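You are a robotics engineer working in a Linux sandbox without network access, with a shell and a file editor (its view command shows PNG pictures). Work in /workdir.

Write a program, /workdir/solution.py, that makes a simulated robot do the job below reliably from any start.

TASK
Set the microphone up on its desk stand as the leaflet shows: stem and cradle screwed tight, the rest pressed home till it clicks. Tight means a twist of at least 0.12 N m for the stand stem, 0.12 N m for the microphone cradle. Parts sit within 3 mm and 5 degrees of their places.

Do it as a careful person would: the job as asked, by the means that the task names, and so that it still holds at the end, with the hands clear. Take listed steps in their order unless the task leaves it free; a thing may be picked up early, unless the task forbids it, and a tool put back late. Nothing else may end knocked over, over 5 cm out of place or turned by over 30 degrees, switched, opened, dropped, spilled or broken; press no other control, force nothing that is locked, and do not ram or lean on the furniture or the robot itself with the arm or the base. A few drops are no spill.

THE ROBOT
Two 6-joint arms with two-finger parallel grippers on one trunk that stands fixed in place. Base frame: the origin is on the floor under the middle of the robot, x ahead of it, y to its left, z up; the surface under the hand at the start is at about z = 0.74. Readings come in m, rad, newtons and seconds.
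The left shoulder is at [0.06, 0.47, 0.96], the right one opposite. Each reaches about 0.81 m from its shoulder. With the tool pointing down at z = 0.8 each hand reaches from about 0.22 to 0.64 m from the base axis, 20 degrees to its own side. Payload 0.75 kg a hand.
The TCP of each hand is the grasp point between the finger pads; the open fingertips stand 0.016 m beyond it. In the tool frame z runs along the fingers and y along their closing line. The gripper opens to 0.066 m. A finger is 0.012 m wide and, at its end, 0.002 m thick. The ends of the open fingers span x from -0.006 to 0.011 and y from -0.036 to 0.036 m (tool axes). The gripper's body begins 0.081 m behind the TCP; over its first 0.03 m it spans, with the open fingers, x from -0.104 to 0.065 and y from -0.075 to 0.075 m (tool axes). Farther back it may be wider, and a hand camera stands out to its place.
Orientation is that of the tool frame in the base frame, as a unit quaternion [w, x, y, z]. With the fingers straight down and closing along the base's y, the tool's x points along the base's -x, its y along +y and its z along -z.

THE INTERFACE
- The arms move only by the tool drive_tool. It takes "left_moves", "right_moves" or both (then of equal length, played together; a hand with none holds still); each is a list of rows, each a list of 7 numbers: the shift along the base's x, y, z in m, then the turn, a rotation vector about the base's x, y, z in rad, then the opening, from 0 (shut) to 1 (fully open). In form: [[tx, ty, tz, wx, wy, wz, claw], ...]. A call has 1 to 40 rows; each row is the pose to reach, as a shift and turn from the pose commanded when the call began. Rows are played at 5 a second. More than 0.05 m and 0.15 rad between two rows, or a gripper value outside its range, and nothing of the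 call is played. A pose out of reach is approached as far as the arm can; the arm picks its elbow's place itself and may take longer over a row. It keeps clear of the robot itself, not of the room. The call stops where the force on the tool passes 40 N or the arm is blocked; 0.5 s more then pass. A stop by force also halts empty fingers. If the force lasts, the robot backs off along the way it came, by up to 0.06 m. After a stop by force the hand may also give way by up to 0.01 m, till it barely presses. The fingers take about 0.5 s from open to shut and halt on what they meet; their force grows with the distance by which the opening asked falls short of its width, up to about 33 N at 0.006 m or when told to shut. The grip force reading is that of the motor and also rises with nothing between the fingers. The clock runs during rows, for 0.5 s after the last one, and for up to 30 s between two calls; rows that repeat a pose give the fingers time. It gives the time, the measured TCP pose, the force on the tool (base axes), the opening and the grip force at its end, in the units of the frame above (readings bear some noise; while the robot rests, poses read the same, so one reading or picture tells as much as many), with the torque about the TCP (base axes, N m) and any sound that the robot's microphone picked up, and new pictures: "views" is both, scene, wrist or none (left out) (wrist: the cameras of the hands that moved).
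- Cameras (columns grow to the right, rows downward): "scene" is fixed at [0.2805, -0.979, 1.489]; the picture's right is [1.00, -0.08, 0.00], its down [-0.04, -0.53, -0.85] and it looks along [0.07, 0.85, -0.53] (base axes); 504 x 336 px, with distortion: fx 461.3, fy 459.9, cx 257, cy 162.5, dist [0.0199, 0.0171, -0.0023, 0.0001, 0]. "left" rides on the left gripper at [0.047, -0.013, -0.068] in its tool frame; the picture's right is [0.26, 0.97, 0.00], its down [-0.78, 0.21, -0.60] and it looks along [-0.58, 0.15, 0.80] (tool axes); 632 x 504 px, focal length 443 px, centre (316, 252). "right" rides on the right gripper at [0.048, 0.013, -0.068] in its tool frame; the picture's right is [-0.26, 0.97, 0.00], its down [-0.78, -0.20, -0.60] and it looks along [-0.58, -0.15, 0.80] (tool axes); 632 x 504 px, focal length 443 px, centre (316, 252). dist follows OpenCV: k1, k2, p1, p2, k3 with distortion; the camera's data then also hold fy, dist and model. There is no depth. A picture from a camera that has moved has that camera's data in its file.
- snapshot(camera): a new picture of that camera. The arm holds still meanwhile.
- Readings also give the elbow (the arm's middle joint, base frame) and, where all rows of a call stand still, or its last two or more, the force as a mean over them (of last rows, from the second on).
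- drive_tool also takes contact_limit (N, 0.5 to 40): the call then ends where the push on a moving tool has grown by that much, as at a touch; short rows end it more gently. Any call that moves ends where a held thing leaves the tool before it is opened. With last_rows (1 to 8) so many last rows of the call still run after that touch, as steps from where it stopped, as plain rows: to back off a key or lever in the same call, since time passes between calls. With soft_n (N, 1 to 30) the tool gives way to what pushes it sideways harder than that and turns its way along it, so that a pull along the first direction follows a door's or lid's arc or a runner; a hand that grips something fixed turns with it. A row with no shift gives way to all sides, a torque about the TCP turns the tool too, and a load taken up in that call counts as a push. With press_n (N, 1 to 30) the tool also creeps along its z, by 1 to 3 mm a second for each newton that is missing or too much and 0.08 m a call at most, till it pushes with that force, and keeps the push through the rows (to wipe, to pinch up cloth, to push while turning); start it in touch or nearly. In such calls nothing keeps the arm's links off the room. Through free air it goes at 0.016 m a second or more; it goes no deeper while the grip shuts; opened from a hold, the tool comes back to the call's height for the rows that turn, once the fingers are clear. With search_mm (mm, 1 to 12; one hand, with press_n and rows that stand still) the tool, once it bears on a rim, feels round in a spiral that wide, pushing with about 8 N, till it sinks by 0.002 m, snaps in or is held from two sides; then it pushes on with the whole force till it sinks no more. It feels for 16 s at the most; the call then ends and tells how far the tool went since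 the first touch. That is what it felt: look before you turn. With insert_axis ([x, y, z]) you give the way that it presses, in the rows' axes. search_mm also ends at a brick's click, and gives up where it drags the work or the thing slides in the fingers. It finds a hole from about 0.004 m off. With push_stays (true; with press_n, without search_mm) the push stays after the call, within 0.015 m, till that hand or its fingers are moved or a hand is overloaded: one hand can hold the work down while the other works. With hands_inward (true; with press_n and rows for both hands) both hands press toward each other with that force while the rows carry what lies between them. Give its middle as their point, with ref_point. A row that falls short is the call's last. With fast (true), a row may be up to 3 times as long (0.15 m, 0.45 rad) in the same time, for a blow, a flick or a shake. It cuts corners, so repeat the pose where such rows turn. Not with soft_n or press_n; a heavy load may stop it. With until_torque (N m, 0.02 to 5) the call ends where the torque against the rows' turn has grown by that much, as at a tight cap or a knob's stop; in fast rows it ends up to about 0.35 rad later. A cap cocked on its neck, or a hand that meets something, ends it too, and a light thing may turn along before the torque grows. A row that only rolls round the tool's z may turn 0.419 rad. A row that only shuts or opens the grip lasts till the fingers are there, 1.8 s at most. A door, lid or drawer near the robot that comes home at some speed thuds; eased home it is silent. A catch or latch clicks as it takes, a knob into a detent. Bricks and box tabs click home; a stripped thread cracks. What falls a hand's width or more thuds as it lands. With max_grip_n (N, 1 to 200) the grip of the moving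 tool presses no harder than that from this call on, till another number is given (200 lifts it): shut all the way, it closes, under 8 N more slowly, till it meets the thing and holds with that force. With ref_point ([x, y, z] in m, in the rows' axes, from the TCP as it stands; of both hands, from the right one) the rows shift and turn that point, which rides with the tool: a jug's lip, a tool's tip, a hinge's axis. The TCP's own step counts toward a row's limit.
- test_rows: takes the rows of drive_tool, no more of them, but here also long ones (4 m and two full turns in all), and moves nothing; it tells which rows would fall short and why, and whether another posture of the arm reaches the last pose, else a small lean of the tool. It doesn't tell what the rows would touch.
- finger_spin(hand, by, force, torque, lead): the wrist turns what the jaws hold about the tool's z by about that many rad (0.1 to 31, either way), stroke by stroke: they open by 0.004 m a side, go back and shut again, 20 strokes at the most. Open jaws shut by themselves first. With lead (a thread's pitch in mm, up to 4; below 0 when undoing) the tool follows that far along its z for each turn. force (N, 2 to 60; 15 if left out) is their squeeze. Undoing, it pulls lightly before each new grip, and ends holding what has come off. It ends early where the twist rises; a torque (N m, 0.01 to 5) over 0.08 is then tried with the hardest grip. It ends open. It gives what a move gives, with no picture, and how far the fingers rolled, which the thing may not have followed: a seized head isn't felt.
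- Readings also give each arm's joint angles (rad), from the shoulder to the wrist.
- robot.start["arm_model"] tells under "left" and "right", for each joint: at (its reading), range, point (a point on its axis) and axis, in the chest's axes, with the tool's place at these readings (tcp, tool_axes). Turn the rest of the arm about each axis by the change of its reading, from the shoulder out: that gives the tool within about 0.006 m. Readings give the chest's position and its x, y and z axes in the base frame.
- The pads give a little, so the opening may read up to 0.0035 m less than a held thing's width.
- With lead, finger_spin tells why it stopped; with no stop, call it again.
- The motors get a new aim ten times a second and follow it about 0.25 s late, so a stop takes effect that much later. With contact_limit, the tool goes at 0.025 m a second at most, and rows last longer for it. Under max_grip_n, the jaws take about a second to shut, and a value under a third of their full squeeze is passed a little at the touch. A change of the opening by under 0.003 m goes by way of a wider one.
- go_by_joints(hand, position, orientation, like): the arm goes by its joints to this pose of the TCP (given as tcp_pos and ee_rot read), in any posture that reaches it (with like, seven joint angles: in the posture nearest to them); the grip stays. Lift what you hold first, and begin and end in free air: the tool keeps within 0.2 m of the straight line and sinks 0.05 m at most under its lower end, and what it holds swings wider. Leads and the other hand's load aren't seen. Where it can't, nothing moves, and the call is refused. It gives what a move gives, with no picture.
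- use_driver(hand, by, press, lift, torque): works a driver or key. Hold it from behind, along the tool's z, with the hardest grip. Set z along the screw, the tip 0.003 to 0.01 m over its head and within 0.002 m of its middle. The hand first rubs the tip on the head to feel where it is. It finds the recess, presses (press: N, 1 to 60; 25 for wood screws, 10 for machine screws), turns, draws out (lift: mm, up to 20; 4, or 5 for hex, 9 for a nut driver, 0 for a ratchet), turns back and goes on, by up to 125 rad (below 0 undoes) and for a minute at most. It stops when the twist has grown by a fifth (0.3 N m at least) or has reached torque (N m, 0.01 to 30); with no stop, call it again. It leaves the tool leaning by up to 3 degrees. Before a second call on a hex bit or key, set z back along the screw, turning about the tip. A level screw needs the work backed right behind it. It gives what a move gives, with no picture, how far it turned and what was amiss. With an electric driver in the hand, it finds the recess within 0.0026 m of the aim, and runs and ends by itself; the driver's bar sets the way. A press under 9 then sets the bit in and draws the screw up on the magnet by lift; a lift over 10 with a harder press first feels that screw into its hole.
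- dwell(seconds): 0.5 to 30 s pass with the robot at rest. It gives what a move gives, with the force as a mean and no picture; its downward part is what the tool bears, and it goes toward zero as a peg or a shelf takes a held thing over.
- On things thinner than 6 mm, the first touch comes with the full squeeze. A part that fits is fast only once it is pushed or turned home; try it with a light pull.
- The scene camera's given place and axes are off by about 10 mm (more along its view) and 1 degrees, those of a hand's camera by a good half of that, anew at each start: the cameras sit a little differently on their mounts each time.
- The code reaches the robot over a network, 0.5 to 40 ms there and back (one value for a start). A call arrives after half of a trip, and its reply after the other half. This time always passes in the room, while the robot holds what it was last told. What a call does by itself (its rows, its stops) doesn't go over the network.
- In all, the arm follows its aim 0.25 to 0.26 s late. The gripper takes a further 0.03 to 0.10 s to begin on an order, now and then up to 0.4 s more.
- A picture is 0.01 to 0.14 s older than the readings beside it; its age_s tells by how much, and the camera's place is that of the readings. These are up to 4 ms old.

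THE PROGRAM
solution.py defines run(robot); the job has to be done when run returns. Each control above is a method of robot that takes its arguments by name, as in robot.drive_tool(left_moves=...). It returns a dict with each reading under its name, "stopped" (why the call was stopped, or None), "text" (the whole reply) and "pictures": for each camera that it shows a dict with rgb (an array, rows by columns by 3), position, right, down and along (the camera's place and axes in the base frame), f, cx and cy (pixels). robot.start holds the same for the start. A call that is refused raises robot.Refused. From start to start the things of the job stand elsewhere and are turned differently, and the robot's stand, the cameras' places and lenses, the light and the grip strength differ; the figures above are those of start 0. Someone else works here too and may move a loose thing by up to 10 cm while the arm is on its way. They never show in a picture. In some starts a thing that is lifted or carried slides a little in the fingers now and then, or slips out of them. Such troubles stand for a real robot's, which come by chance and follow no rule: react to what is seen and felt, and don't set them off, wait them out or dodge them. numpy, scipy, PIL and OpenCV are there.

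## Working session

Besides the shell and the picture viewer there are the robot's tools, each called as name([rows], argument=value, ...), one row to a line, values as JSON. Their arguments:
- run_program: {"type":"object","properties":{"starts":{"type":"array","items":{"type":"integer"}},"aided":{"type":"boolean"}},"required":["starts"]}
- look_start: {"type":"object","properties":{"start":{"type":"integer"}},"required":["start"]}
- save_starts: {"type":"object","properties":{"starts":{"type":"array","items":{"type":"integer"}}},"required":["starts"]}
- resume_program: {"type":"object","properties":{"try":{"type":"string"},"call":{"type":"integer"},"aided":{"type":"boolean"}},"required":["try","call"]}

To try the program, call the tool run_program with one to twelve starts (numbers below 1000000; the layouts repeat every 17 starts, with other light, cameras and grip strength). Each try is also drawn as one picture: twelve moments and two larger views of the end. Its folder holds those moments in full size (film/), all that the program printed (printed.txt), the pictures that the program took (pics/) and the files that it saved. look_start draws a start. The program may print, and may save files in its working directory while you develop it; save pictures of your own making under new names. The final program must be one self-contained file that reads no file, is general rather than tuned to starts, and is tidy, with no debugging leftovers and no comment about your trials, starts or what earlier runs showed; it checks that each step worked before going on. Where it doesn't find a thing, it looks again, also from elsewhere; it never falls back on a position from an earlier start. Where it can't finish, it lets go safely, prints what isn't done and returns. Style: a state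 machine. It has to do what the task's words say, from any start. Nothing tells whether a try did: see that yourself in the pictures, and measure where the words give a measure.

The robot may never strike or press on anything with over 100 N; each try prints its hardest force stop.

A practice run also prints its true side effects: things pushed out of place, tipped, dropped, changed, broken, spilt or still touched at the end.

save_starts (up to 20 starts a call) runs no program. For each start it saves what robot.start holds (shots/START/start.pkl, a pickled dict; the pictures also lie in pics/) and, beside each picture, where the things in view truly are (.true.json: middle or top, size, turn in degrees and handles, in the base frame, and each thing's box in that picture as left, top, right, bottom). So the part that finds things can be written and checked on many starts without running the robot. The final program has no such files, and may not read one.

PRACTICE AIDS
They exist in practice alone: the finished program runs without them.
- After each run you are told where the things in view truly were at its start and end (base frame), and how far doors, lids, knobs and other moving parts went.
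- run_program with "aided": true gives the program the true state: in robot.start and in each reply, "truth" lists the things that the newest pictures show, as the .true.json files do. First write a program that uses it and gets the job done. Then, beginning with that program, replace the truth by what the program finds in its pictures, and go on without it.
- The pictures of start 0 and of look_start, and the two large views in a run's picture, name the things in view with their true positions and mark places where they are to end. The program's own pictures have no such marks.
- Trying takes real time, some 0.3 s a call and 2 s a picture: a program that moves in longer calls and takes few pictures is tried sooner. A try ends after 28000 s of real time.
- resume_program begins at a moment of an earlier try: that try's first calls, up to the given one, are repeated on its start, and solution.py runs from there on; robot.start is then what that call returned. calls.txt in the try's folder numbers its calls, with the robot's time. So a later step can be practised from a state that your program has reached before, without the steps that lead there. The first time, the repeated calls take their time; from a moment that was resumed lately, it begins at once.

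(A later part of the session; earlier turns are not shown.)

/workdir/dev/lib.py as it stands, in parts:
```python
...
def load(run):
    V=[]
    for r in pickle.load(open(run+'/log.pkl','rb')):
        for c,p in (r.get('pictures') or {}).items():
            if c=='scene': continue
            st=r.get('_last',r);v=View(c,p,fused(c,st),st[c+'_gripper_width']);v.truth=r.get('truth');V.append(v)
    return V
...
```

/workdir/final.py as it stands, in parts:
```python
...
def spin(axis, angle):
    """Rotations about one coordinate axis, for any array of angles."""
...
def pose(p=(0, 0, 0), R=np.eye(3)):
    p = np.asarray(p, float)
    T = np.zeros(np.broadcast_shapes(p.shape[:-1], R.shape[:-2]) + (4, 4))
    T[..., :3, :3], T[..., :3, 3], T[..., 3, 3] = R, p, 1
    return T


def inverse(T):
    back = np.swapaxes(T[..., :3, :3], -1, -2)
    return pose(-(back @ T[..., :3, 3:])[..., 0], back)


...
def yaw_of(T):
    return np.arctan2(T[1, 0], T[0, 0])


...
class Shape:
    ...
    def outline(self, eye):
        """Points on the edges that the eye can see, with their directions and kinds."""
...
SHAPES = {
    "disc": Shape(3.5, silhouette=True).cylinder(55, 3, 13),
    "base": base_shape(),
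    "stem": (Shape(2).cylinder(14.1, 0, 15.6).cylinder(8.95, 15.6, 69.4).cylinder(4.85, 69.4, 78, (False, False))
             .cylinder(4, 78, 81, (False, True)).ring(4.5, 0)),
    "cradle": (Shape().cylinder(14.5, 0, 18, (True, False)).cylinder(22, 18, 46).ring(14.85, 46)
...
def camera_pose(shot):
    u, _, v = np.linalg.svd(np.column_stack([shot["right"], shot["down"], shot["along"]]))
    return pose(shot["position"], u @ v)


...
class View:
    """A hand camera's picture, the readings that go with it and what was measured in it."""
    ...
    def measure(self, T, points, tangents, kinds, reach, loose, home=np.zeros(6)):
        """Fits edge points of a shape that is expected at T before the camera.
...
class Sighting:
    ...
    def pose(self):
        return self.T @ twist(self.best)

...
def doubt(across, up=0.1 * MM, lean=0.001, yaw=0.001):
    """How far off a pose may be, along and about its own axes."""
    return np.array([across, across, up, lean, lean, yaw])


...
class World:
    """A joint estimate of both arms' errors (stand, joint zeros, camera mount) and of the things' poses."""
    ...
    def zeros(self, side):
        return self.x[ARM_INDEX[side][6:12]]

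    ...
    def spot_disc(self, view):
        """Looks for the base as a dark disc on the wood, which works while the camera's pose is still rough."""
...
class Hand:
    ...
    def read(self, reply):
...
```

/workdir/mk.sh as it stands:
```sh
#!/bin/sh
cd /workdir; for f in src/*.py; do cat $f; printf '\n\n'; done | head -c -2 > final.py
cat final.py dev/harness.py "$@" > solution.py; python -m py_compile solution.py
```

run_program(starts=[91,92,93,94,95,96,97,98,99,100,101,102])

```text
start 91: the program ran to its end; ended at 898 s after 484 calls; force stops 0; side effects: none; picture: runs/058_start91/film.png
truly, at the start (base frame, m): stand stem middle [0.535, 0.212, 0.78], turned -17.0 degrees; microphone cradle middle [0.588, -0.049, 0.763], turned 168.0 degrees; microphone body middle [0.625, -0.136, 0.799], turned 174.0 degrees; mesh grille middle [0.328, -0.178, 0.766], turned -19.0 degrees; pop shield middle [0.468, 0.143, 0.869], turned -70.0 degrees; new valve middle [0.45, 0.27, 0.791], turned -90.0 degrees; shield holder middle [0.468, 0.143, 0.752], turned -70.0 degrees; valve holder middle [0.45, 0.27, 0.751], turned -90.0 degrees; stand base middle [0.44, -0.028, 0.758], turned -90.0 degrees; valve guard middle [0.456, 0.445, 0.859], turned -90.0 degrees; milky valve middle [0.456, 0.419, 0.828], turned -90.0 degrees; preamp gain knob middle [0.413, 0.381, 0.764], turned to -140.0 degrees (shut -140.0, open 140.0); cassette album middle [0.435, -0.385, 0.774], turned -22.0 degrees; valve middle [0.456, 0.471, 0.828], turned -90.0 degrees; brown mailer left inner wall middle [0.265, -0.423, 0.741], turned to 0.0 degrees (shut 90.0, open 0.0); valve preamp middle [0.48, 0.445, 0.817], turned -90.0 degrees
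truly, at the end (base frame, m): stand stem middle [0.441, -0.049, 0.801], turned -33.0 degrees; microphone cradle middle [0.441, -0.049, 0.854], turned 177.0 degrees; microphone body middle [0.441, -0.049, 0.91], turned -157.0 degrees; mesh grille middle [0.441, -0.049, 0.962], turned -110.0 degrees; pop shield middle [0.414, -0.102, 0.882], turned -117.0 degrees; brown mailer left wall top middle [0.265, -0.463, 0.741], turned to 0.0 degrees (shut 90.0, open 0.0); brown mailer left outer wall middle [0.265, -0.504, 0.741], turned to -0.0 degrees (shut 90.0, open 0.0); brown mailer left inner wall middle [0.265, -0.423, 0.741], turned to 0.0 degrees (shut 90.0, open 0.0); brown mailer left back ear middle [0.358, -0.52, 0.741], turned to 0.0 degrees (shut 90.0, open 0.0); brown mailer left front ear middle [0.172, -0.52, 0.741], turned to -0.0 degrees (shut 90.0, open 0.0); cassette album middle [0.435, -0.385, 0.774], turned -22.0 degrees; brown mailer middle [0.265, -0.63, 0.741], turned -90.0 degrees; valve preamp middle [0.48, 0.445, 0.817], turned -90.0 degrees; brown mailer back wall middle [0.359, -0.63, 0.741], turned to -0.0 degrees (shut 90.0, open 0.0); brown mailer front wall middle [0.171, -0.63, 0.741], turned to -0.0 degrees (shut 90.0, open 0.0); brown mailer left lid wing middle [0.451, -0.525, 0.741], turned to 0.0 degrees (shut 90.0, open 0.0)
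truly, parts that move: preamp gain knob turns from -140 (shut) to 140 (open) degrees: -140 at the start, -140 to -140 on the way, -140 at the end; brown mailer left inner wall turns from 90 (shut) to 0 (open) degrees: 0 at the start, 0 to 0 on the way, 0 at the end; brown mailer left back ear turns from 90 (shut) to 0 (open) degrees: 0 at the start, 0 to 0 on the way, 0 at the end; brown mailer left lid wing turns from 90 (shut) to 0 (open) degrees: 0 at the start, 0 to 0 on the way, 0 at the end; brown mailer lid turns from 90 (shut) to 0 (open) degrees: -0 at the start, -0 to -0 on the way, -0 at the end; brown mailer tuck flap turns from 90 (shut) to 0 (open) degrees: -0 at the start, -0 to -0 on the way, -0 at the end; brown mailer front wall turns from 90 (shut) to 0 (open) degrees: -0 at the start, -0 to -0 on the way, -0 at the end; brown mailer left wall top turns from 90 (shut) to 0 (open) degrees: 0 at the start, 0 to 0 on the way, 0 at the end
Trouble: the right hand does not reach there
The microphone is set up.

start 92: the program ran to its end; ended at 924 s after 509 calls; force stops 0; side effects: none; picture: runs/058_start92/film.png
truly, at the start (base frame, m): stand stem middle [0.496, -0.196, 0.78], turned 165.0 degrees; microphone cradle middle [0.523, 0.114, 0.763], turned 15.0 degrees; microphone body middle [0.335, 0.076, 0.799], turned -157.0 degrees; mesh grille middle [0.315, -0.097, 0.766], turned -105.0 degrees; pop shield middle [0.414, 0.107, 0.869], turned -31.0 degrees; stand base middle [0.44, -0.028, 0.758], turned -90.0 degrees; shield holder middle [0.414, 0.107, 0.752], turned -31.0 degrees; new valve middle [0.45, 0.27, 0.791], turned -90.0 degrees; cassette album middle [0.435, -0.385, 0.774], turned -22.0 degrees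; valve holder middle [0.45, 0.27, 0.751], turned -90.0 degrees; valve guard middle [0.456, 0.445, 0.859], turned -90.0 degrees; milky valve middle [0.456, 0.419, 0.828], turned -90.0 degrees; preamp gain knob middle [0.413, 0.381, 0.764], turned to -140.0 degrees (shut -140.0, open 140.0)
truly, at the end (base frame, m): stand stem middle [0.432, -0.031, 0.801], turned -175.0 degrees; microphone cradle middle [0.432, -0.031, 0.854], turned 66.0 degrees; microphone body middle [0.432, -0.031, 0.91], turned 150.0 degrees; mesh grille middle [0.432, -0.031, 0.962], turned -70.0 degrees; pop shield middle [0.432, -0.091, 0.882], turned -90.0 degrees; brown mailer left inner wall middle [0.265, -0.423, 0.741], turned to 0.0 degrees (shut 90.0, open 0.0); brown mailer left back ear middle [0.358, -0.52, 0.741], turned to 0.0 degrees (shut 90.0, open 0.0); cassette album middle [0.435, -0.385, 0.774], turned -22.0 degrees; valve preamp middle [0.48, 0.445, 0.817], turned -90.0 degrees; brown mailer left lid wing middle [0.451, -0.525, 0.741], turned to 0.0 degrees (shut 90.0, open 0.0); new valve middle [0.45, 0.27, 0.791], turned -90.0 degrees; brown mailer lid middle [0.451, -0.63, 0.741], turned to -0.0 degrees (shut 90.0, open 0.0)
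truly, parts that move: preamp gain knob turns from -140 (shut) to 140 (open) degrees: -140 at the start, -140 to -140 on the way, -140 at the end; brown mailer left lid wing turns from 90 (shut) to 0 (open) degrees: 0 at the start, 0 to 0 on the way, 0 at the end; brown mailer left inner wall turns from 90 (shut) to 0 (open) degrees: 0 at the start, 0 to 0 on the way, 0 at the end; brown mailer left back ear turns from 90 (shut) to 0 (open) degrees: 0 at the start, 0 to 0 on the way, 0 at the end; brown mailer left wall top turns from 90 (shut) to 0 (open) degrees: 0 at the start, 0 to 0 on the way, 0 at the end; brown mailer left outer wall turns from 90 (shut) to 0 (open) degrees: -0 at the start, -0 to -0 on the way, -0 at the end; brown mailer left front ear turns from 90 (shut) to 0 (open) degrees: -0 at the start, -0 to -0 on the way, -0 at the end; brown mailer lid turns from 90 (shut) to 0 (open) degrees: -0 at the start, -0 to -0 on the way, -0 at the end
Trouble: the body has slid in the fingers
The microphone is set up.

start 93: the simulator could not run this start; take another

start 94: the program ran to its end; ended at 837 s after 454 calls; force stops 0; side effects: none; picture: runs/058_start94/film.png
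truly, at the start (base frame, m): stand stem middle [0.37, 0.029, 0.78], turned -51.0 degrees; microphone cradle middle [0.335, -0.163, 0.763], turned 38.0 degrees; microphone body middle [0.589, -0.225, 0.799], turned -130.0 degrees; mesh grille middle [0.636, -0.145, 0.766], turned -166.0 degrees; pop shield middle [0.524, -0.005, 0.869], turned -27.0 degrees; new valve middle [0.5, 0.17, 0.791], turned -90.0 degrees; stand base middle [0.49, -0.128, 0.758], turned -90.0 degrees; shield holder middle [0.524, -0.005, 0.752], turned -27.0 degrees; valve holder middle [0.5, 0.17, 0.751], turned -90.0 degrees; cassette album middle [0.485, -0.485, 0.774], turned -22.0 degrees; brown mailer left inner wall middle [0.315, -0.523, 0.741], turned to 0.0 degrees (shut 90.0, open 0.0); valve guard middle [0.506, 0.345, 0.859], turned -90.0 degrees
truly, at the end (base frame, m): stand stem middle [0.489, -0.119, 0.801], turned -71.0 degrees; microphone cradle middle [0.489, -0.119, 0.854], turned 27.0 degrees; microphone body middle [0.489, -0.119, 0.91], turned -140.0 degrees; mesh grille middle [0.489, -0.119, 0.962], turned -167.0 degrees; pop shield middle [0.489, -0.179, 0.882], turned -91.0 degrees; brown mailer left inner wall middle [0.315, -0.523, 0.741], turned to 0.0 degrees (shut 90.0, open 0.0); brown mailer left wall top middle [0.315, -0.563, 0.741], turned to 0.0 degrees (shut 90.0, open 0.0); brown mailer left outer wall middle [0.315, -0.604, 0.741], turned to -0.0 degrees (shut 90.0, open 0.0); brown mailer left front ear middle [0.223, -0.62, 0.741], turned to -0.0 degrees (shut 90.0, open 0.0); cassette album middle [0.485, -0.485, 0.774], turned -22.0 degrees; brown mailer left back ear middle [0.408, -0.62, 0.741], turned to 0.0 degrees (shut 90.0, open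 0.0); brown mailer front wall middle [0.222, -0.73, 0.741], turned to -0.0 degrees (shut 90.0, open 0.0); brown mailer middle [0.315, -0.73, 0.741], turned -90.0 degrees
truly, parts that move: brown mailer left inner wall turns from 90 (shut) to 0 (open) degrees: 0 at the start, 0 to 0 on the way, 0 at the end; brown mailer left wall top turns from 90 (shut) to 0 (open) degrees: 0 at the start, 0 to 0 on the way, 0 at the end; brown mailer left outer wall turns from 90 (shut) to 0 (open) degrees: -0 at the start, -0 to -0 on the way, -0 at the end; brown mailer left back ear turns from 90 (shut) to 0 (open) degrees: 0 at the start, 0 to 0 on the way, 0 at the end; brown mailer left lid wing turns from 90 (shut) to 0 (open) degrees: 0 at the start, 0 to 0 on the way, 0 at the end; brown mailer back wall turns from 90 (shut) to 0 (open) degrees: -0 at the start, -0 to -0 on the way, -0 at the end; preamp gain knob turns from -140 (shut) to 140 (open) degrees: -140 at the start, -140 to -140 on the way, -140 at the end; brown mailer lid turns from 90 (shut) to 0 (open) degrees: -0 at the start, -0 to -0 on the way, -0 at the end
Trouble: the cradle is not where it was
The microphone is set up.

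start 95: the simulator could not run this start; take another

start 96: the program ran to its end; ended at 827 s after 452 calls; force stops 0; side effects: none; picture: runs/058_start96/film.png
truly, at the start (base frame, m): stand stem middle [0.336, -0.197, 0.78], turned 71.0 degrees; microphone cradle middle [0.588, -0.213, 0.763], turned -63.0 degrees; microphone body middle [0.443, -0.204, 0.799], turned -64.0 degrees; mesh grille middle [0.575, 0.024, 0.766], turned -119.0 degrees; pop shield middle [0.447, 0.076, 0.869], turned -7.0 degrees; scrap tray middle [0.47, 0.575, 0.754], turned -88.0 degrees; valve guard middle [0.456, 0.395, 0.859], turned -90.0 degrees; thumb nut middle [0.456, 0.327, 0.892], turned -90.0 degrees; valve preamp middle [0.48, 0.395, 0.817], turned -90.0 degrees; cassette album middle [0.435, -0.435, 0.774], turned -22.0 degrees; stand base middle [0.44, -0.078, 0.758], turned -90.0 degrees; brown mailer left inner wall middle [0.265, -0.473, 0.741], turned to 0.0 degrees (shut 90.0, open 0.0); brown mailer left wall top middle [0.265, -0.513, 0.741], turned to 0.0 degrees (shut 90.0, open 0.0)
truly, at the end (base frame, m): stand stem middle [0.437, -0.072, 0.801], turned 75.0 degrees; microphone cradle middle [0.437, -0.072, 0.854], turned -69.0 degrees; microphone body middle [0.437, -0.072, 0.91], turned -16.0 degrees; mesh grille middle [0.437, -0.072, 0.962], turned -127.0 degrees; pop shield middle [0.441, -0.132, 0.882], turned -87.0 degrees; valve guard middle [0.456, 0.395, 0.859], turned -90.0 degrees; thumb nut middle [0.456, 0.327, 0.892], turned -90.0 degrees; brown mailer left inner wall middle [0.265, -0.473, 0.741], turned to 0.0 degrees (shut 90.0, open 0.0); brown mailer left wall top middle [0.265, -0.513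, 0.741], turned to 0.0 degrees (shut 90.0, open 0.0); brown mailer left outer wall middle [0.265, -0.554, 0.741], turned to -0.0 degrees (shut 90.0, open 0.0); cassette album middle [0.435, -0.435, 0.774], turned -22.0 degrees; brown mailer left front ear middle [0.172, -0.57, 0.741], turned to -0.0 degrees (shut 90.0, open 0.0); brown mailer left back ear middle [0.358, -0.57, 0.741], turned to 0.0 degrees (shut 90.0, open 0.0); brown mailer middle [0.265, -0.68, 0.741], turned -90.0 degrees; valve preamp middle [0.48, 0.395, 0.817], turned -90.0 degrees; brown mailer left lid wing middle [0.451, -0.575, 0.741], turned to 0.0 degrees (shut 90.0, open 0.0)
truly, parts that move: brown mailer left inner wall turns from 90 (shut) to 0 (open) degrees: 0 at the start, 0 to 0 on the way, 0 at the end; brown mailer left wall top turns from 90 (shut) to 0 (open) degrees: 0 at the start, 0 to 0 on the way, 0 at the end; brown mailer left back ear turns from 90 (shut) to 0 (open) degrees: 0 at the start, 0 to 0 on the way, 0 at the end; brown mailer left lid wing turns from 90 (shut) to 0 (open) degrees: 0 at the start, 0 to 0 on the way, 0 at the end; brown mailer left outer wall turns from 90 (shut) to 0 (open) degrees: -0 at the start, -0 to -0 on the way, -0 at the end; brown mailer left front ear turns from 90 (shut) to 0 (open) degrees: -0 at the start, -0 to -0 on the way, -0 at the end; brown mailer back wall turns from 90 (shut) to 0 (open) degrees: -0 at the start, -0 to -0 on the way, -0 at the end; brown mailer lid turns from 90 (shut) to 0 (open) degrees: -0 at the start, -0 to -0 on the way, -0 at the end
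The microphone is set up.

start 97: the program ran to its end; ended at 929 s after 495 calls; force stops 0; side effects: none; picture: runs/058_start97/film.png
truly, at the start (base frame, m): stand stem middle [0.315, 0.055, 0.78], turned -27.0 degrees; microphone cradle middle [0.561, -0.055, 0.763], turned -27.0 degrees; microphone body middle [0.483, 0.14, 0.799], turned 121.0 degrees; mesh grille middle [0.292, 0.14, 0.766], turned 41.0 degrees; pop shield middle [0.451, 0.211, 0.869], turned -67.0 degrees; stand base middle [0.44, 0.022, 0.758], turned -90.0 degrees; thumb nut middle [0.456, 0.427, 0.892], turned -90.0 degrees; new valve middle [0.45, 0.32, 0.791], turned -90.0 degrees; shield holder middle [0.451, 0.211, 0.752], turned -67.0 degrees; cassette album middle [0.435, -0.335, 0.774], turned -22.0 degrees; valve holder middle [0.45, 0.32, 0.751], turned -90.0 degrees; valve guard middle [0.456, 0.495, 0.859], turned -90.0 degrees; preamp gain knob middle [0.413, 0.431, 0.764], turned to -140.0 degrees (shut -140.0, open 140.0); brown mailer left inner wall middle [0.265, -0.373, 0.741], turned to 0.0 degrees (shut 90.0, open 0.0); leaflet middle [0.723, 0.05, 0.873], turned -86.0 degrees; brown mailer left wall top middle [0.265, -0.413, 0.741], turned to 0.0 degrees (shut 90.0, open 0.0)
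truly, at the end (base frame, m): stand stem middle [0.435, 0.033, 0.801], turned -26.0 degrees; microphone cradle middle [0.435, 0.033, 0.854], turned -31.0 degrees; microphone body middle [0.435, 0.033, 0.91], turned 26.0 degrees; mesh grille middle [0.435, 0.033, 0.962], turned -31.0 degrees; pop shield middle [0.435, -0.027, 0.882], turned -88.0 degrees; valve guard middle [0.456, 0.495, 0.859], turned -90.0 degrees; brown mailer left outer wall middle [0.265, -0.454, 0.741], turned to -0.0 degrees (shut 90.0, open 0.0); brown mailer left wall top middle [0.265, -0.413, 0.741], turned to 0.0 degrees (shut 90.0, open 0.0); brown mailer left back ear middle [0.358, -0.47, 0.741], turned to 0.0 degrees (shut 90.0, open 0.0); brown mailer middle [0.265, -0.58, 0.741], turned -90.0 degrees; brown mailer left inner wall middle [0.265, -0.373, 0.741], turned to 0.0 degrees (shut 90.0, open 0.0); brown mailer back wall middle [0.359, -0.58, 0.741], turned to -0.0 degrees (shut 90.0, open 0.0); brown mailer front wall middle [0.171, -0.58, 0.741], turned to -0.0 degrees (shut 90.0, open 0.0); cassette album middle [0.435, -0.335, 0.774], turned -22.0 degrees; valve preamp middle [0.48, 0.495, 0.817], turned -90.0 degrees; brown mailer left lid wing middle [0.451, -0.475, 0.741], turned to 0.0 degrees (shut 90.0, open 0.0)
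truly, parts that move: preamp gain knob turns from -140 (shut) to 140 (open) degrees: -140 at the start, -140 to -140 on the way, -140 at the end; brown mailer left inner wall turns from 90 (shut) to 0 (open) degrees: 0 at the start, 0 to 0 on the way, 0 at the end; brown mailer left wall top turns from 90 (shut) to 0 (open) degrees: 0 at the start, 0 to 0 on the way, 0 at the end; brown mailer left lid wing turns from 90 (shut) to 0 (open) degrees: 0 at the start, 0 to 0 on the way, 0 at the end; brown mailer left back ear turns from 90 (shut) to 0 (open) degrees: 0 at the start, 0 to 0 on the way, 0 at the end; brown mailer lid turns from 90 (shut) to 0 (open) degrees: -0 at the start, -0 to -0 on the way, -0 at the end; brown mailer tuck flap turns from 90 (shut) to 0 (open) degrees: -0 at the start, -0 to -0 on the way, -0 at the end; brown mailer back wall turns from 90 (shut) to 0 (open) degrees: -0 at the start, -0 to -0 on the way, -0 at the end
Trouble: the grille is not where it was
The microphone is set up.

start 98: the simulator could not run this start; take another

start 99: the program ran to its end; ended at 818 s after 455 calls; force stops 0; side effects: none; picture: runs/058_start99/film.png
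truly, at the start (base frame, m): stand stem middle [0.571, 0.233, 0.78], turned -68.0 degrees; microphone cradle middle [0.364, -0.009, 0.763], turned -68.0 degrees; microphone body middle [0.558, -0.108, 0.799], turned 34.0 degrees; mesh grille middle [0.59, 0.077, 0.766], turned -131.0 degrees; pop shield middle [0.426, 0.204, 0.869], turned -43.0 degrees; cassette album middle [0.485, -0.285, 0.774], turned -22.0 degrees; brown mailer left inner wall middle [0.315, -0.323, 0.741], turned to 0.0 degrees (shut 90.0, open 0.0); shield holder middle [0.426, 0.204, 0.752], turned -43.0 degrees; stand base middle [0.49, 0.072, 0.758], turned -90.0 degrees; brown mailer left wall top middle [0.315, -0.363, 0.741], turned to 0.0 degrees (shut 90.0, open 0.0); brown mailer left outer wall middle [0.315, -0.404, 0.741], turned to -0.0 degrees (shut 90.0, open 0.0); new valve middle [0.5, 0.37, 0.791], turned -90.0 degrees; thumb nut middle [0.506, 0.477, 0.892], turned -90.0 degrees; brown mailer left back ear middle [0.408, -0.42, 0.741], turned to 0.0 degrees (shut 90.0, open 0.0); brown mailer left front ear middle [0.222, -0.42, 0.741], turned to -0.0 degrees (shut 90.0, open 0.0); valve holder middle [0.5, 0.37, 0.751], turned -90.0 degrees
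truly, at the end (base frame, m): stand stem middle [0.486, 0.084, 0.801], turned -87.0 degrees; microphone cradle middle [0.486, 0.084, 0.854], turned -52.0 degrees; microphone body middle [0.486, 0.084, 0.91], turned 110.0 degrees; mesh grille middle [0.486, 0.084, 0.962], turned -71.0 degrees; pop shield middle [0.487, 0.024, 0.882], turned -89.0 degrees; thumb nut middle [0.506, 0.477, 0.892], turned -90.0 degrees; valve guard middle [0.506, 0.545, 0.859], turned -90.0 degrees; brown mailer front wall middle [0.221, -0.53, 0.741], turned to -0.0 degrees (shut 90.0, open 0.0); brown mailer left front ear middle [0.222, -0.42, 0.741], turned to -0.0 degrees (shut 90.0, open 0.0); brown mailer middle [0.315, -0.53, 0.741], turned -90.0 degrees; brown mailer left outer wall middle [0.315, -0.404, 0.741], turned to -0.0 degrees (shut 90.0, open 0.0); brown mailer left wall top middle [0.315, -0.363, 0.741], turned to 0.0 degrees (shut 90.0, open 0.0); brown mailer right front ear middle [0.222, -0.64, 0.741], turned to -0.0 degrees (shut 90.0, open 0.0); brown mailer back wall middle [0.409, -0.53, 0.741], turned to -0.0 degrees (shut 90.0, open 0.0); brown mailer left back ear middle [0.408, -0.42, 0.741], turned to 0.0 degrees (shut 90.0, open 0.0); brown mailer left inner wall middle [0.315, -0.323, 0.741], turned to 0.0 degrees (shut 90.0, open 0.0)
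truly, parts that move: brown mailer left inner wall turns from 90 (shut) to 0 (open) degrees: 0 at the start, 0 to 0 on the way, 0 at the end; brown mailer left wall top turns from 90 (shut) to 0 (open) degrees: 0 at the start, 0 to 0 on the way, 0 at the end; brown mailer left outer wall turns from 90 (shut) to 0 (open) degrees: -0 at the start, -0 to -0 on the way, -0 at the end; brown mailer left back ear turns from 90 (shut) to 0 (open) degrees: 0 at the start, 0 to 0 on the way, 0 at the end; brown mailer left front ear turns from 90 (shut) to 0 (open) degrees: -0 at the start, -0 to -0 on the way, -0 at the end; preamp gain knob turns from -140 (shut) to 140 (open) degrees: -140 at the start, -140 to -140 on the way, -140 at the end; brown mailer left lid wing turns from 90 (shut) to 0 (open) degrees: 0 at the start, 0 to 0 on the way, 0 at the end; brown mailer back wall turns from 90 (shut) to 0 (open) degrees: -0 at the start, -0 to -0 on the way, -0 at the end
The microphone is set up.

start 100: the program ran to its end; ended at 951 s after 488 calls; force stops 0; side effects: none; picture: runs/058_start100/film.png
truly, at the start (base frame, m): stand stem middle [0.411, 0.193, 0.78], turned -175.0 degrees; microphone cradle middle [0.62, -0.135, 0.763], turned 4.0 degrees; microphone body middle [0.353, -0.167, 0.799], turned 84.0 degrees; mesh grille middle [0.351, 0.084, 0.766], turned 113.0 degrees; pop shield middle [0.51, 0.17, 0.869], turned -35.0 degrees; new valve middle [0.5, 0.27, 0.791], turned -90.0 degrees; shield holder middle [0.51, 0.17, 0.752], turned -35.0 degrees; thumb nut middle [0.506, 0.377, 0.892], turned -90.0 degrees; stand base middle [0.49, -0.028, 0.758], turned -90.0 degrees; valve holder middle [0.5, 0.27, 0.751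], turned -90.0 degrees; preamp gain knob middle [0.463, 0.381, 0.764], turned to -140.0 degrees (shut -140.0, open 140.0); milky valve middle [0.506, 0.419, 0.828], turned -90.0 degrees; valve guard middle [0.506, 0.445, 0.859], turned -90.0 degrees; valve middle [0.506, 0.471, 0.828], turned -90.0 degrees
truly, at the end (base frame, m): stand stem middle [0.452, -0.054, 0.801], turned 122.0 degrees; microphone cradle middle [0.452, -0.054, 0.854], turned 21.0 degrees; microphone body middle [0.452, -0.054, 0.91], turned 35.0 degrees; mesh grille middle [0.452, -0.054, 0.962], turned 120.0 degrees; pop shield middle [0.454, -0.114, 0.882], turned -89.0 degrees; thumb nut middle [0.506, 0.513, 0.892], turned -90.0 degrees; valve guard middle [0.506, 0.445, 0.859], turned -90.0 degrees; thumb nut middle [0.506, 0.377, 0.892], turned -90.0 degrees; brown mailer left wall top middle [0.315, -0.463, 0.741], turned to 0.0 degrees (shut 90.0, open 0.0); brown mailer left outer wall middle [0.315, -0.504, 0.741], turned to -0.0 degrees (shut 90.0, open 0.0); brown mailer left inner wall middle [0.315, -0.423, 0.741], turned to 0.0 degrees (shut 90.0, open 0.0); valve middle [0.506, 0.471, 0.828], turned -90.0 degrees; milky valve middle [0.506, 0.419, 0.828], turned -90.0 degrees; brown mailer left back ear middle [0.408, -0.52, 0.741], turned to 0.0 degrees (shut 90.0, open 0.0); cassette album middle [0.485, -0.385, 0.774], turned -22.0 degrees; preamp gain knob middle [0.463, 0.381, 0.764], turned to -140.0 degrees (shut -140.0, open 140.0)
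truly, parts that move: preamp gain knob turns from -140 (shut) to 140 (open) degrees: -140 at the start, -140 to -140 on the way, -140 at the end; brown mailer left inner wall turns from 90 (shut) to 0 (open) degrees: 0 at the start, 0 to 0 on the way, 0 at the end; brown mailer left back ear turns from 90 (shut) to 0 (open) degrees: 0 at the start, 0 to 0 on the way, 0 at the end; brown mailer left lid wing turns from 90 (shut) to 0 (open) degrees: 0 at the start, 0 to 0 on the way, 0 at the end; brown mailer left wall top turns from 90 (shut) to 0 (open) degrees: 0 at the start, 0 to 0 on the way, 0 at the end; brown mailer left outer wall turns from 90 (shut) to 0 (open) degrees: -0 at the start, -0 to -0 on the way, -0 at the end; brown mailer left front ear turns from 90 (shut) to 0 (open) degrees: -0 at the start, -0 to -0 on the way, -0 at the end; brown mailer front wall turns from 90 (shut) to 0 (open) degrees: -0 at the start, -0 to -0 on the way, -0 at the end
Trouble: the cradle is not where it was
The microphone is set up.

start 101: the program ran to its end; ended at 910 s after 492 calls; force stops 0; side effects: none; picture: runs/058_start101/film.png
truly, at the start (base frame, m): stand stem middle [0.376, 0.161, 0.78], turned -131.0 degrees; microphone cradle middle [0.429, -0.163, 0.763], turned -44.0 degrees; microphone body middle [0.593, -0.066, 0.799], turned -178.0 degrees; mesh grille middle [0.501, 0.185, 0.766], turned 65.0 degrees; pop shield middle [0.484, 0.084, 0.869], turned -76.0 degrees; thumb nut middle [0.456, 0.377, 0.892], turned -90.0 degrees; new valve middle [0.45, 0.27, 0.791], turned -90.0 degrees; stand base middle [0.44, -0.028, 0.758], turned -90.0 degrees; valve holder middle [0.45, 0.27, 0.751], turned -90.0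 degrees; shield holder middle [0.484, 0.084, 0.752], turned -76.0 degrees; valve guard middle [0.456, 0.445, 0.859], turned -90.0 degrees; milky valve middle [0.456, 0.419, 0.828], turned -90.0 degrees; preamp gain knob middle [0.413, 0.381, 0.764], turned to -140.0 degrees (shut -140.0, open 140.0); valve middle [0.456, 0.471, 0.828], turned -90.0 degrees; cassette album middle [0.435, -0.385, 0.774], turned -22.0 degrees; valve preamp middle [0.48, 0.445, 0.817], turned -90.0 degrees
truly, at the end (base frame, m): stand stem middle [0.43, -0.032, 0.801], turned 158.0 degrees; microphone cradle middle [0.43, -0.032, 0.854], turned -56.0 degrees; microphone body middle [0.43, -0.032, 0.91], turned -161.0 degrees; mesh grille middle [0.43, -0.032, 0.962], turned 6.0 degrees; pop shield middle [0.428, -0.092, 0.882], turned -92.0 degrees; valve guard middle [0.456, 0.445, 0.859], turned -90.0 degrees; thumb nut middle [0.456, 0.377, 0.892], turned -90.0 degrees; milky valve middle [0.456, 0.419, 0.828], turned -90.0 degrees; brown mailer left inner wall middle [0.265, -0.423, 0.741], turned to 0.0 degrees (shut 90.0, open 0.0); brown mailer left front ear middle [0.172, -0.52, 0.741], turned to -0.0 degrees (shut 90.0, open 0.0); cassette album middle [0.435, -0.385, 0.774], turned -22.0 degrees; preamp gain knob middle [0.413, 0.381, 0.764], turned to -140.0 degrees (shut -140.0, open 140.0); valve preamp middle [0.48, 0.445, 0.817], turned -90.0 degrees; brown mailer front wall middle [0.171, -0.63, 0.741], turned to -0.0 degrees (shut 90.0, open 0.0); brown mailer left lid wing middle [0.451, -0.525, 0.741], turned to 0.0 degrees (shut 90.0, open 0.0); new valve middle [0.45, 0.27, 0.791], turned -90.0 degrees
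truly, parts that move: preamp gain knob turns from -140 (shut) to 140 (open) degrees: -140 at the start, -140 to -140 on the way, -140 at the end; brown mailer left inner wall turns from 90 (shut) to 0 (open) degrees: 0 at the start, 0 to 0 on the way, 0 at the end; brown mailer left lid wing turns from 90 (shut) to 0 (open) degrees: 0 at the start, 0 to 0 on the way, 0 at the end; brown mailer lid turns from 90 (shut) to 0 (open) degrees: -0 at the start, -0 to -0 on the way, -0 at the end; brown mailer left wall top turns from 90 (shut) to 0 (open) degrees: 0 at the start, 0 to 0 on the way, 0 at the end; brown mailer left outer wall turns from 90 (shut) to 0 (open) degrees: -0 at the start, -0 to -0 on the way, -0 at the end; brown mailer left front ear turns from 90 (shut) to 0 (open) degrees: -0 at the start, -0 to -0 on the way, -0 at the end; brown mailer left back ear turns from 90 (shut) to 0 (open) degrees: 0 at the start, 0 to 0 on the way, 0 at the end
The microphone is set up.

start 102: the program ran to its end; ended at 839 s after 458 calls; force stops 0; side effects: none; picture: runs/058_start102/film.png
truly, at the start (base frame, m): stand stem middle [0.481, 0.239, 0.78], turned -10.0 degrees; microphone cradle middle [0.312, -0.148, 0.763], turned 145.0 degrees; microphone body middle [0.344, -0.064, 0.799], turned 163.0 degrees; mesh grille middle [0.54, 0.062, 0.766], turned -33.0 degrees; pop shield middle [0.413, 0.164, 0.869], turned -58.0 degrees; shield holder middle [0.413, 0.164, 0.752], turned -58.0 degrees; new valve middle [0.45, 0.32, 0.791], turned -90.0 degrees; thumb nut middle [0.456, 0.427, 0.892], turned -90.0 degrees; stand base middle [0.44, 0.022, 0.758], turned -90.0 degrees; valve holder middle [0.45, 0.32, 0.751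], turned -90.0 degrees; preamp gain knob middle [0.413, 0.431, 0.764], turned to -140.0 degrees (shut -140.0, open 140.0); milky valve middle [0.456, 0.469, 0.828], turned -90.0 degrees; valve guard middle [0.456, 0.495, 0.859], turned -90.0 degrees; cassette album middle [0.435, -0.335, 0.774], turned -22.0 degrees; brown mailer left inner wall middle [0.265, -0.373, 0.741], turned to 0.0 degrees (shut 90.0, open 0.0); brown mailer left wall top middle [0.265, -0.413, 0.741], turned to 0.0 degrees (shut 90.0, open 0.0)
truly, at the end (base frame, m): stand stem middle [0.434, 0.039, 0.801], turned 118.0 degrees; microphone cradle middle [0.434, 0.039, 0.854], turned -171.0 degrees; microphone body middle [0.434, 0.039, 0.91], turned -166.0 degrees; mesh grille middle [0.434, 0.039, 0.962], turned 21.0 degrees; pop shield middle [0.433, -0.021, 0.882], turned -90.0 degrees; thumb nut middle [0.456, 0.427, 0.892], turned -90.0 degrees; thumb nut middle [0.456, 0.563, 0.892], turned -90.0 degrees; valve guard middle [0.456, 0.495, 0.859], turned -90.0 degrees; milky valve middle [0.456, 0.469, 0.828], turned -90.0 degrees; brown mailer left outer wall middle [0.265, -0.454, 0.741], turned to -0.0 degrees (shut 90.0, open 0.0); brown mailer left wall top middle [0.265, -0.413, 0.741], turned to 0.0 degrees (shut 90.0, open 0.0); brown mailer left back ear middle [0.358, -0.47, 0.741], turned to 0.0 degrees (shut 90.0, open 0.0); brown mailer left inner wall middle [0.265, -0.373, 0.741], turned to 0.0 degrees (shut 90.0, open 0.0); preamp gain knob middle [0.413, 0.431, 0.764], turned to -140.0 degrees (shut -140.0, open 140.0); brown mailer back wall middle [0.359, -0.58, 0.741], turned to -0.0 degrees (shut 90.0, open 0.0); new valve middle [0.45, 0.32, 0.791], turned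 -90.0 degrees
truly, parts that move: preamp gain knob turns from -140 (shut) to 140 (open) degrees: -140 at the start, -140 to -140 on the way, -140 at the end; brown mailer left inner wall turns from 90 (shut) to 0 (open) degrees: 0 at the start, 0 to 0 on the way, 0 at the end; brown mailer left wall top turns from 90 (shut) to 0 (open) degrees: 0 at the start, 0 to 0 on the way, 0 at the end; brown mailer left lid wing turns from 90 (shut) to 0 (open) degrees: 0 at the start, 0 to 0 on the way, 0 at the end; brown mailer left back ear turns from 90 (shut) to 0 (open) degrees: 0 at the start, 0 to 0 on the way, 0 at the end; brown mailer lid turns from 90 (shut) to 0 (open) degrees: -0 at the start, -0 to -0 on the way, -0 at the end; brown mailer tuck flap turns from 90 (shut) to 0 (open) degrees: -0 at the start, -0 to -0 on the way, -0 at the end; brown mailer back wall turns from 90 (shut) to 0 (open) degrees: -0 at the start, -0 to -0 on the way, -0 at the end
The microphone is set up.
```

```bash
cd /workdir && ls runs | grep 058; ls runs/058_start91 runs/058_start93 2>&1 | head -20; ls runs/058_start91/pics | grep png | wc -l; ls runs/058_start91/pics | grep png | sed -n '1,60p' | tr '\n' ' '; sed -n '30,60p' runs/058_start91/calls.txt | cut -c1-200; free -m
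```

```text
058_start100
058_start101
058_start102
058_start91
058_start92
058_start93
058_start94
058_start95
058_start96
058_start97
058_start98
058_start99
runs/058_start91:
calls.txt
film
film.png
pics
printed.txt
solution.py

runs/058_start93:
pics
printed.txt
solution.py
88
000_left.png 000_right.png 000_scene.png 004_right.png 006_right.png 009_right.png 011_right.png 014_right.png 016_right.png 018_right.png 022_left.png 025_left.png 027_left.png 030_left.png 032_left.png 035_left.png 037_left.png 041_left.png 045_left.png 048_left.png 057_left.png 059_left.png 062_left.png 071_left.png 084_right.png 088_right.png 103_right.png 116_right.png 125_right.png 134_right.png 144_right.png 154_right.png 163_right.png 172_right.png 204_right.png 207_right.png 210_right.png 213_right.png 216_right.png 221_right.png 224_right.png 227_right.png 235_right.png 243_right.png 247_right.png 257_right.png 267_right.png 278_right.png 288_right.png 302_right.png 312_right.png 326_right.png 338_right.png 363_right.png 365_right.png 368_right.png 372_right.png 376_right.png 381_right.png 386_right.png 30 58.5 s snapshot
31 86.9 s drive_tool
32 90.1 s drive_tool
33 90.1 s snapshot
34 91.5 s drive_tool
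35 92.8 s drive_tool
36 92.8 s snapshot
37 94.2 s drive_tool
38 96.1 s drive_tool
39 96.1 s snapshot
40 99.0 s drive_tool
41 100.8 s drive_tool
42 102.5 s drive_tool
43 104.2 s drive_tool
44 106.0 s drive_tool
45 107.5 s drive_tool
46 107.5 s snapshot
47 110.0 s drive_tool
48 110.0 s snapshot
49 112.3 s drive_tool
50 112.3 s snapshot
51 114.3 s drive_tool
52 115.4 s drive_tool
53 116.5 s drive_tool
54 117.7 s drive_tool
55 118.8 s drive_tool
56 119.9 s drive_tool
57 121.0 s drive_tool
58 121.0 s snapshot
59 124.3 s drive_tool
60 125.4 s drive_tool
               total        used        free      shared  buff/cache   available
Mem:            3984         391        3512          13         324        3592
Swap:              0           0           0
```

View /workdir/runs/058_start91/film.png

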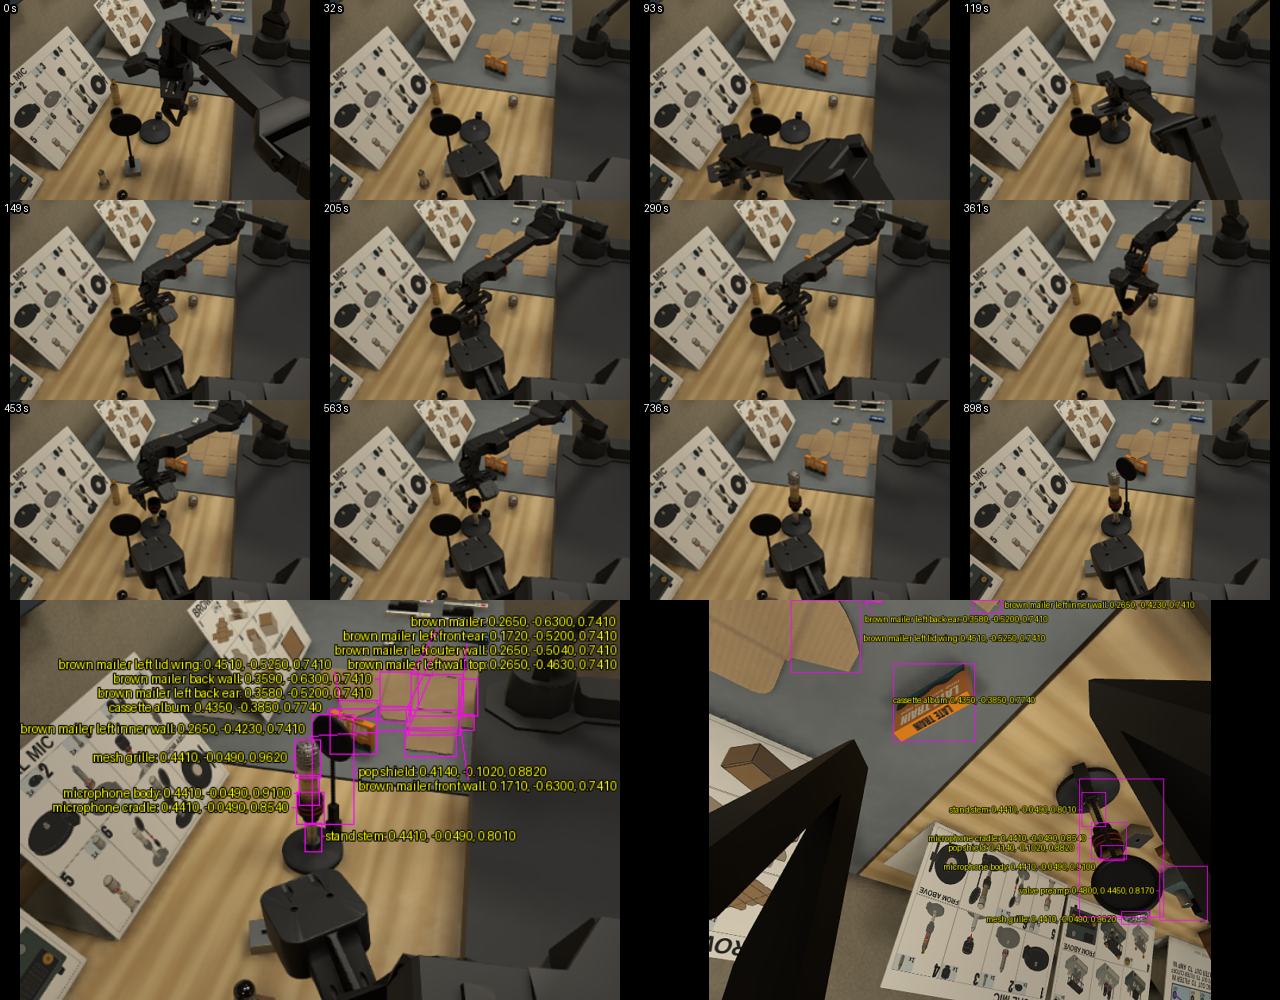

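View /workdir/m1.png

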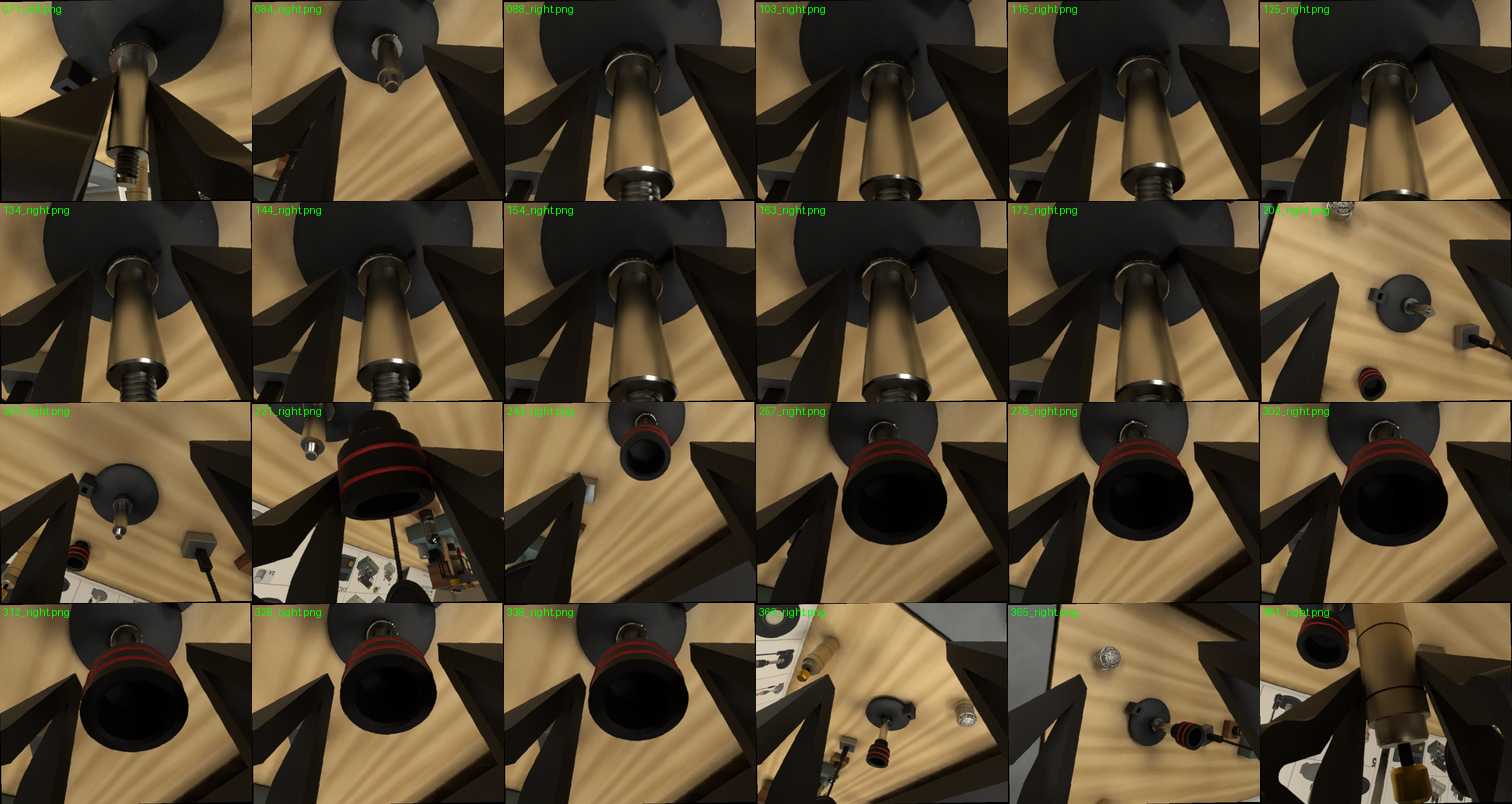

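```bash
cd /workdir && cat runs/058_start91/pics/204_right.json; echo; cat > dev/yaw.py <<'EOF'
exec(open('/workdir/dev/lib.py').read())
run=sys.argv[1]
for f in sys.argv[2:]:
    j=json.load(open(f'{run}/pics/{f}.json'));j['rgb']=cv2.imread(f'{run}/pics/{f}.png')[...,::-1]
    v=View.__new__(View);v.rgb=j['rgb'];v.size=np.array([632,504]);v.focal=j['f'];v.centre=np.array([315.5,251.5]);v.maps={};v.open_pixels=np.ones((504,632),bool);v.width=.066;v.side='right'
    C=camera_pose(j);w=World();w.camera=lambda view:C;w.mount=lambda s:pose((.048,.013,-.068))@pose(R=np.eye(3))
    import builtins
    fh=fingers_hide;globals()['fingers_hide']=lambda w_,e,p:np.zeros(len(p),bool)
    d=w.spot_disc(v)
    if not d: print(f,None);continue
    T=C@d.pose;P=T@pose(R=spin(2,np.arange(0,6.28,.02)))
    best=max(P,key=lambda U:(lambda s:s.support if s else 0)(v.measure(inverse(C)@U,*SHAPES['base'].outline((inverse(U)@C)[:3,3]),3,doubt(.0003))))
    print(f,T[:3,3],np.degrees(yaw_of(best)).round())
EOF
python dev/yaw.py runs/058_start91 009_right 011_right 014_right 016_right 204_right 207_right 363_right 365_right; sed -n '60,365p' runs/058_start91/calls.txt | awk '$4=="snapshot"{printf "%s@%s ",$1,$2}'
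```

```text
{"position": [0.4236, -0.1684, 1.0456], "right": [-0.2487, 0.8972, 0.365], "down": [0.9675, 0.2129, 0.1361], "along": [0.0445, 0.387, -0.921], "f": 443.3, "cx": 316.0, "cy": 252.0, "age_s": 0.052}
009_right [ 0.4621 -0.0037  0.7555] -94.0
011_right [ 0.4614 -0.0035  0.7472] -93.0
014_right [0.4498 0.0004 0.7532] -93.0
016_right [ 0.4348 -0.0059  0.7414] -92.0
204_right [ 0.4344 -0.0064  0.7441] -94.0
207_right [ 0.4274 -0.0123  0.7313] -94.0
363_right None
365_right [ 0.4482 -0.0359  0.7469] -121.0
68@143.2 72@147.2 85@170.4 96@191.8 104@209.8 112@226.2 121@243.8 130@260.9 138@279.9 146@295.0 176@339.8 178@342.2 181@348.1 184@351.1 187@354.9 191@360.8 194@364.2 197@367.4 205@375.9 212@388.9 216@392.9 225@411.5 234@431.7 244@453.0 254@474.1 267@498.0 276@517.8 289@539.1 301@560.8 324@595.9 326@600.9 329@607.6 333@611.3 337@615.5 342@622.8 346@628.2 349@631.4 353@635.4 
```

```bash
cd /workdir && cp final.py bak/final_058.py && ./mk.sh && (nohup sh -c 'for i in $(seq 1 60); do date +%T; free -m | sed -n 2p; ps -eo rss,cmd --sort=-rss | sed -n 2,3p | cut -c1-100; sleep 30; done' > dev/mem.txt 2>&1 &) ; grep -A60 "screw cradle" runs/057_start84/log.txt | grep -E "roll|==" | tail -24 | cut -c1-80
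```

```text
     roll 2.70 q6 2.70 tw 0.022 Fz 15.1
     roll 2.70 q6 2.69 tw 0.029 Fz 10.5
     roll 2.70 q6 2.69 tw 0.030 Fz 10.2
     roll 2.70 q6 2.69 tw 0.056 Fz 15.9
     roll 2.70 q6 2.70 tw 0.041 Fz 13.3
     roll 2.70 q6 2.69 tw 0.031 Fz 14.9
     roll 2.70 q6 2.69 tw -0.009 Fz 9.6
     roll 2.70 q6 2.69 tw 0.065 Fz 11.2
     roll 2.70 q6 2.68 tw 0.121 Fz 14.6
     roll 2.70 q6 0.10 tw -0.202 Fz 0.2
     roll 0.05 q6 0.11 tw 0.221 Fz 6.2
     roll 0.03 q6 0.14 tw 0.178 Fz 4.2
     roll 0.05 q6 0.18 tw 0.203 Fz 8.5
     roll 0.03 q6 0.21 tw 0.243 Fz 4.1
     roll 0.03 q6 0.23 tw 0.271 Fz 2.1
     roll 0.03 q6 0.26 tw 0.232 Fz 2.9
     roll 0.03 q6 0.29 tw 0.227 Fz 10.3
     roll 0.03 q6 0.32 tw 0.235 Fz 5.7
     roll 0.03 q6 0.34 tw 0.269 Fz 3.0
     roll 0.03 q6 0.36 tw 0.281 Fz 11.6
     roll 0.03 q6 0.37 tw 0.366 Fz 4.5
== 351 t632 check cradle right
== 356 t641 pick body right
== 366 t658 carry body right
```

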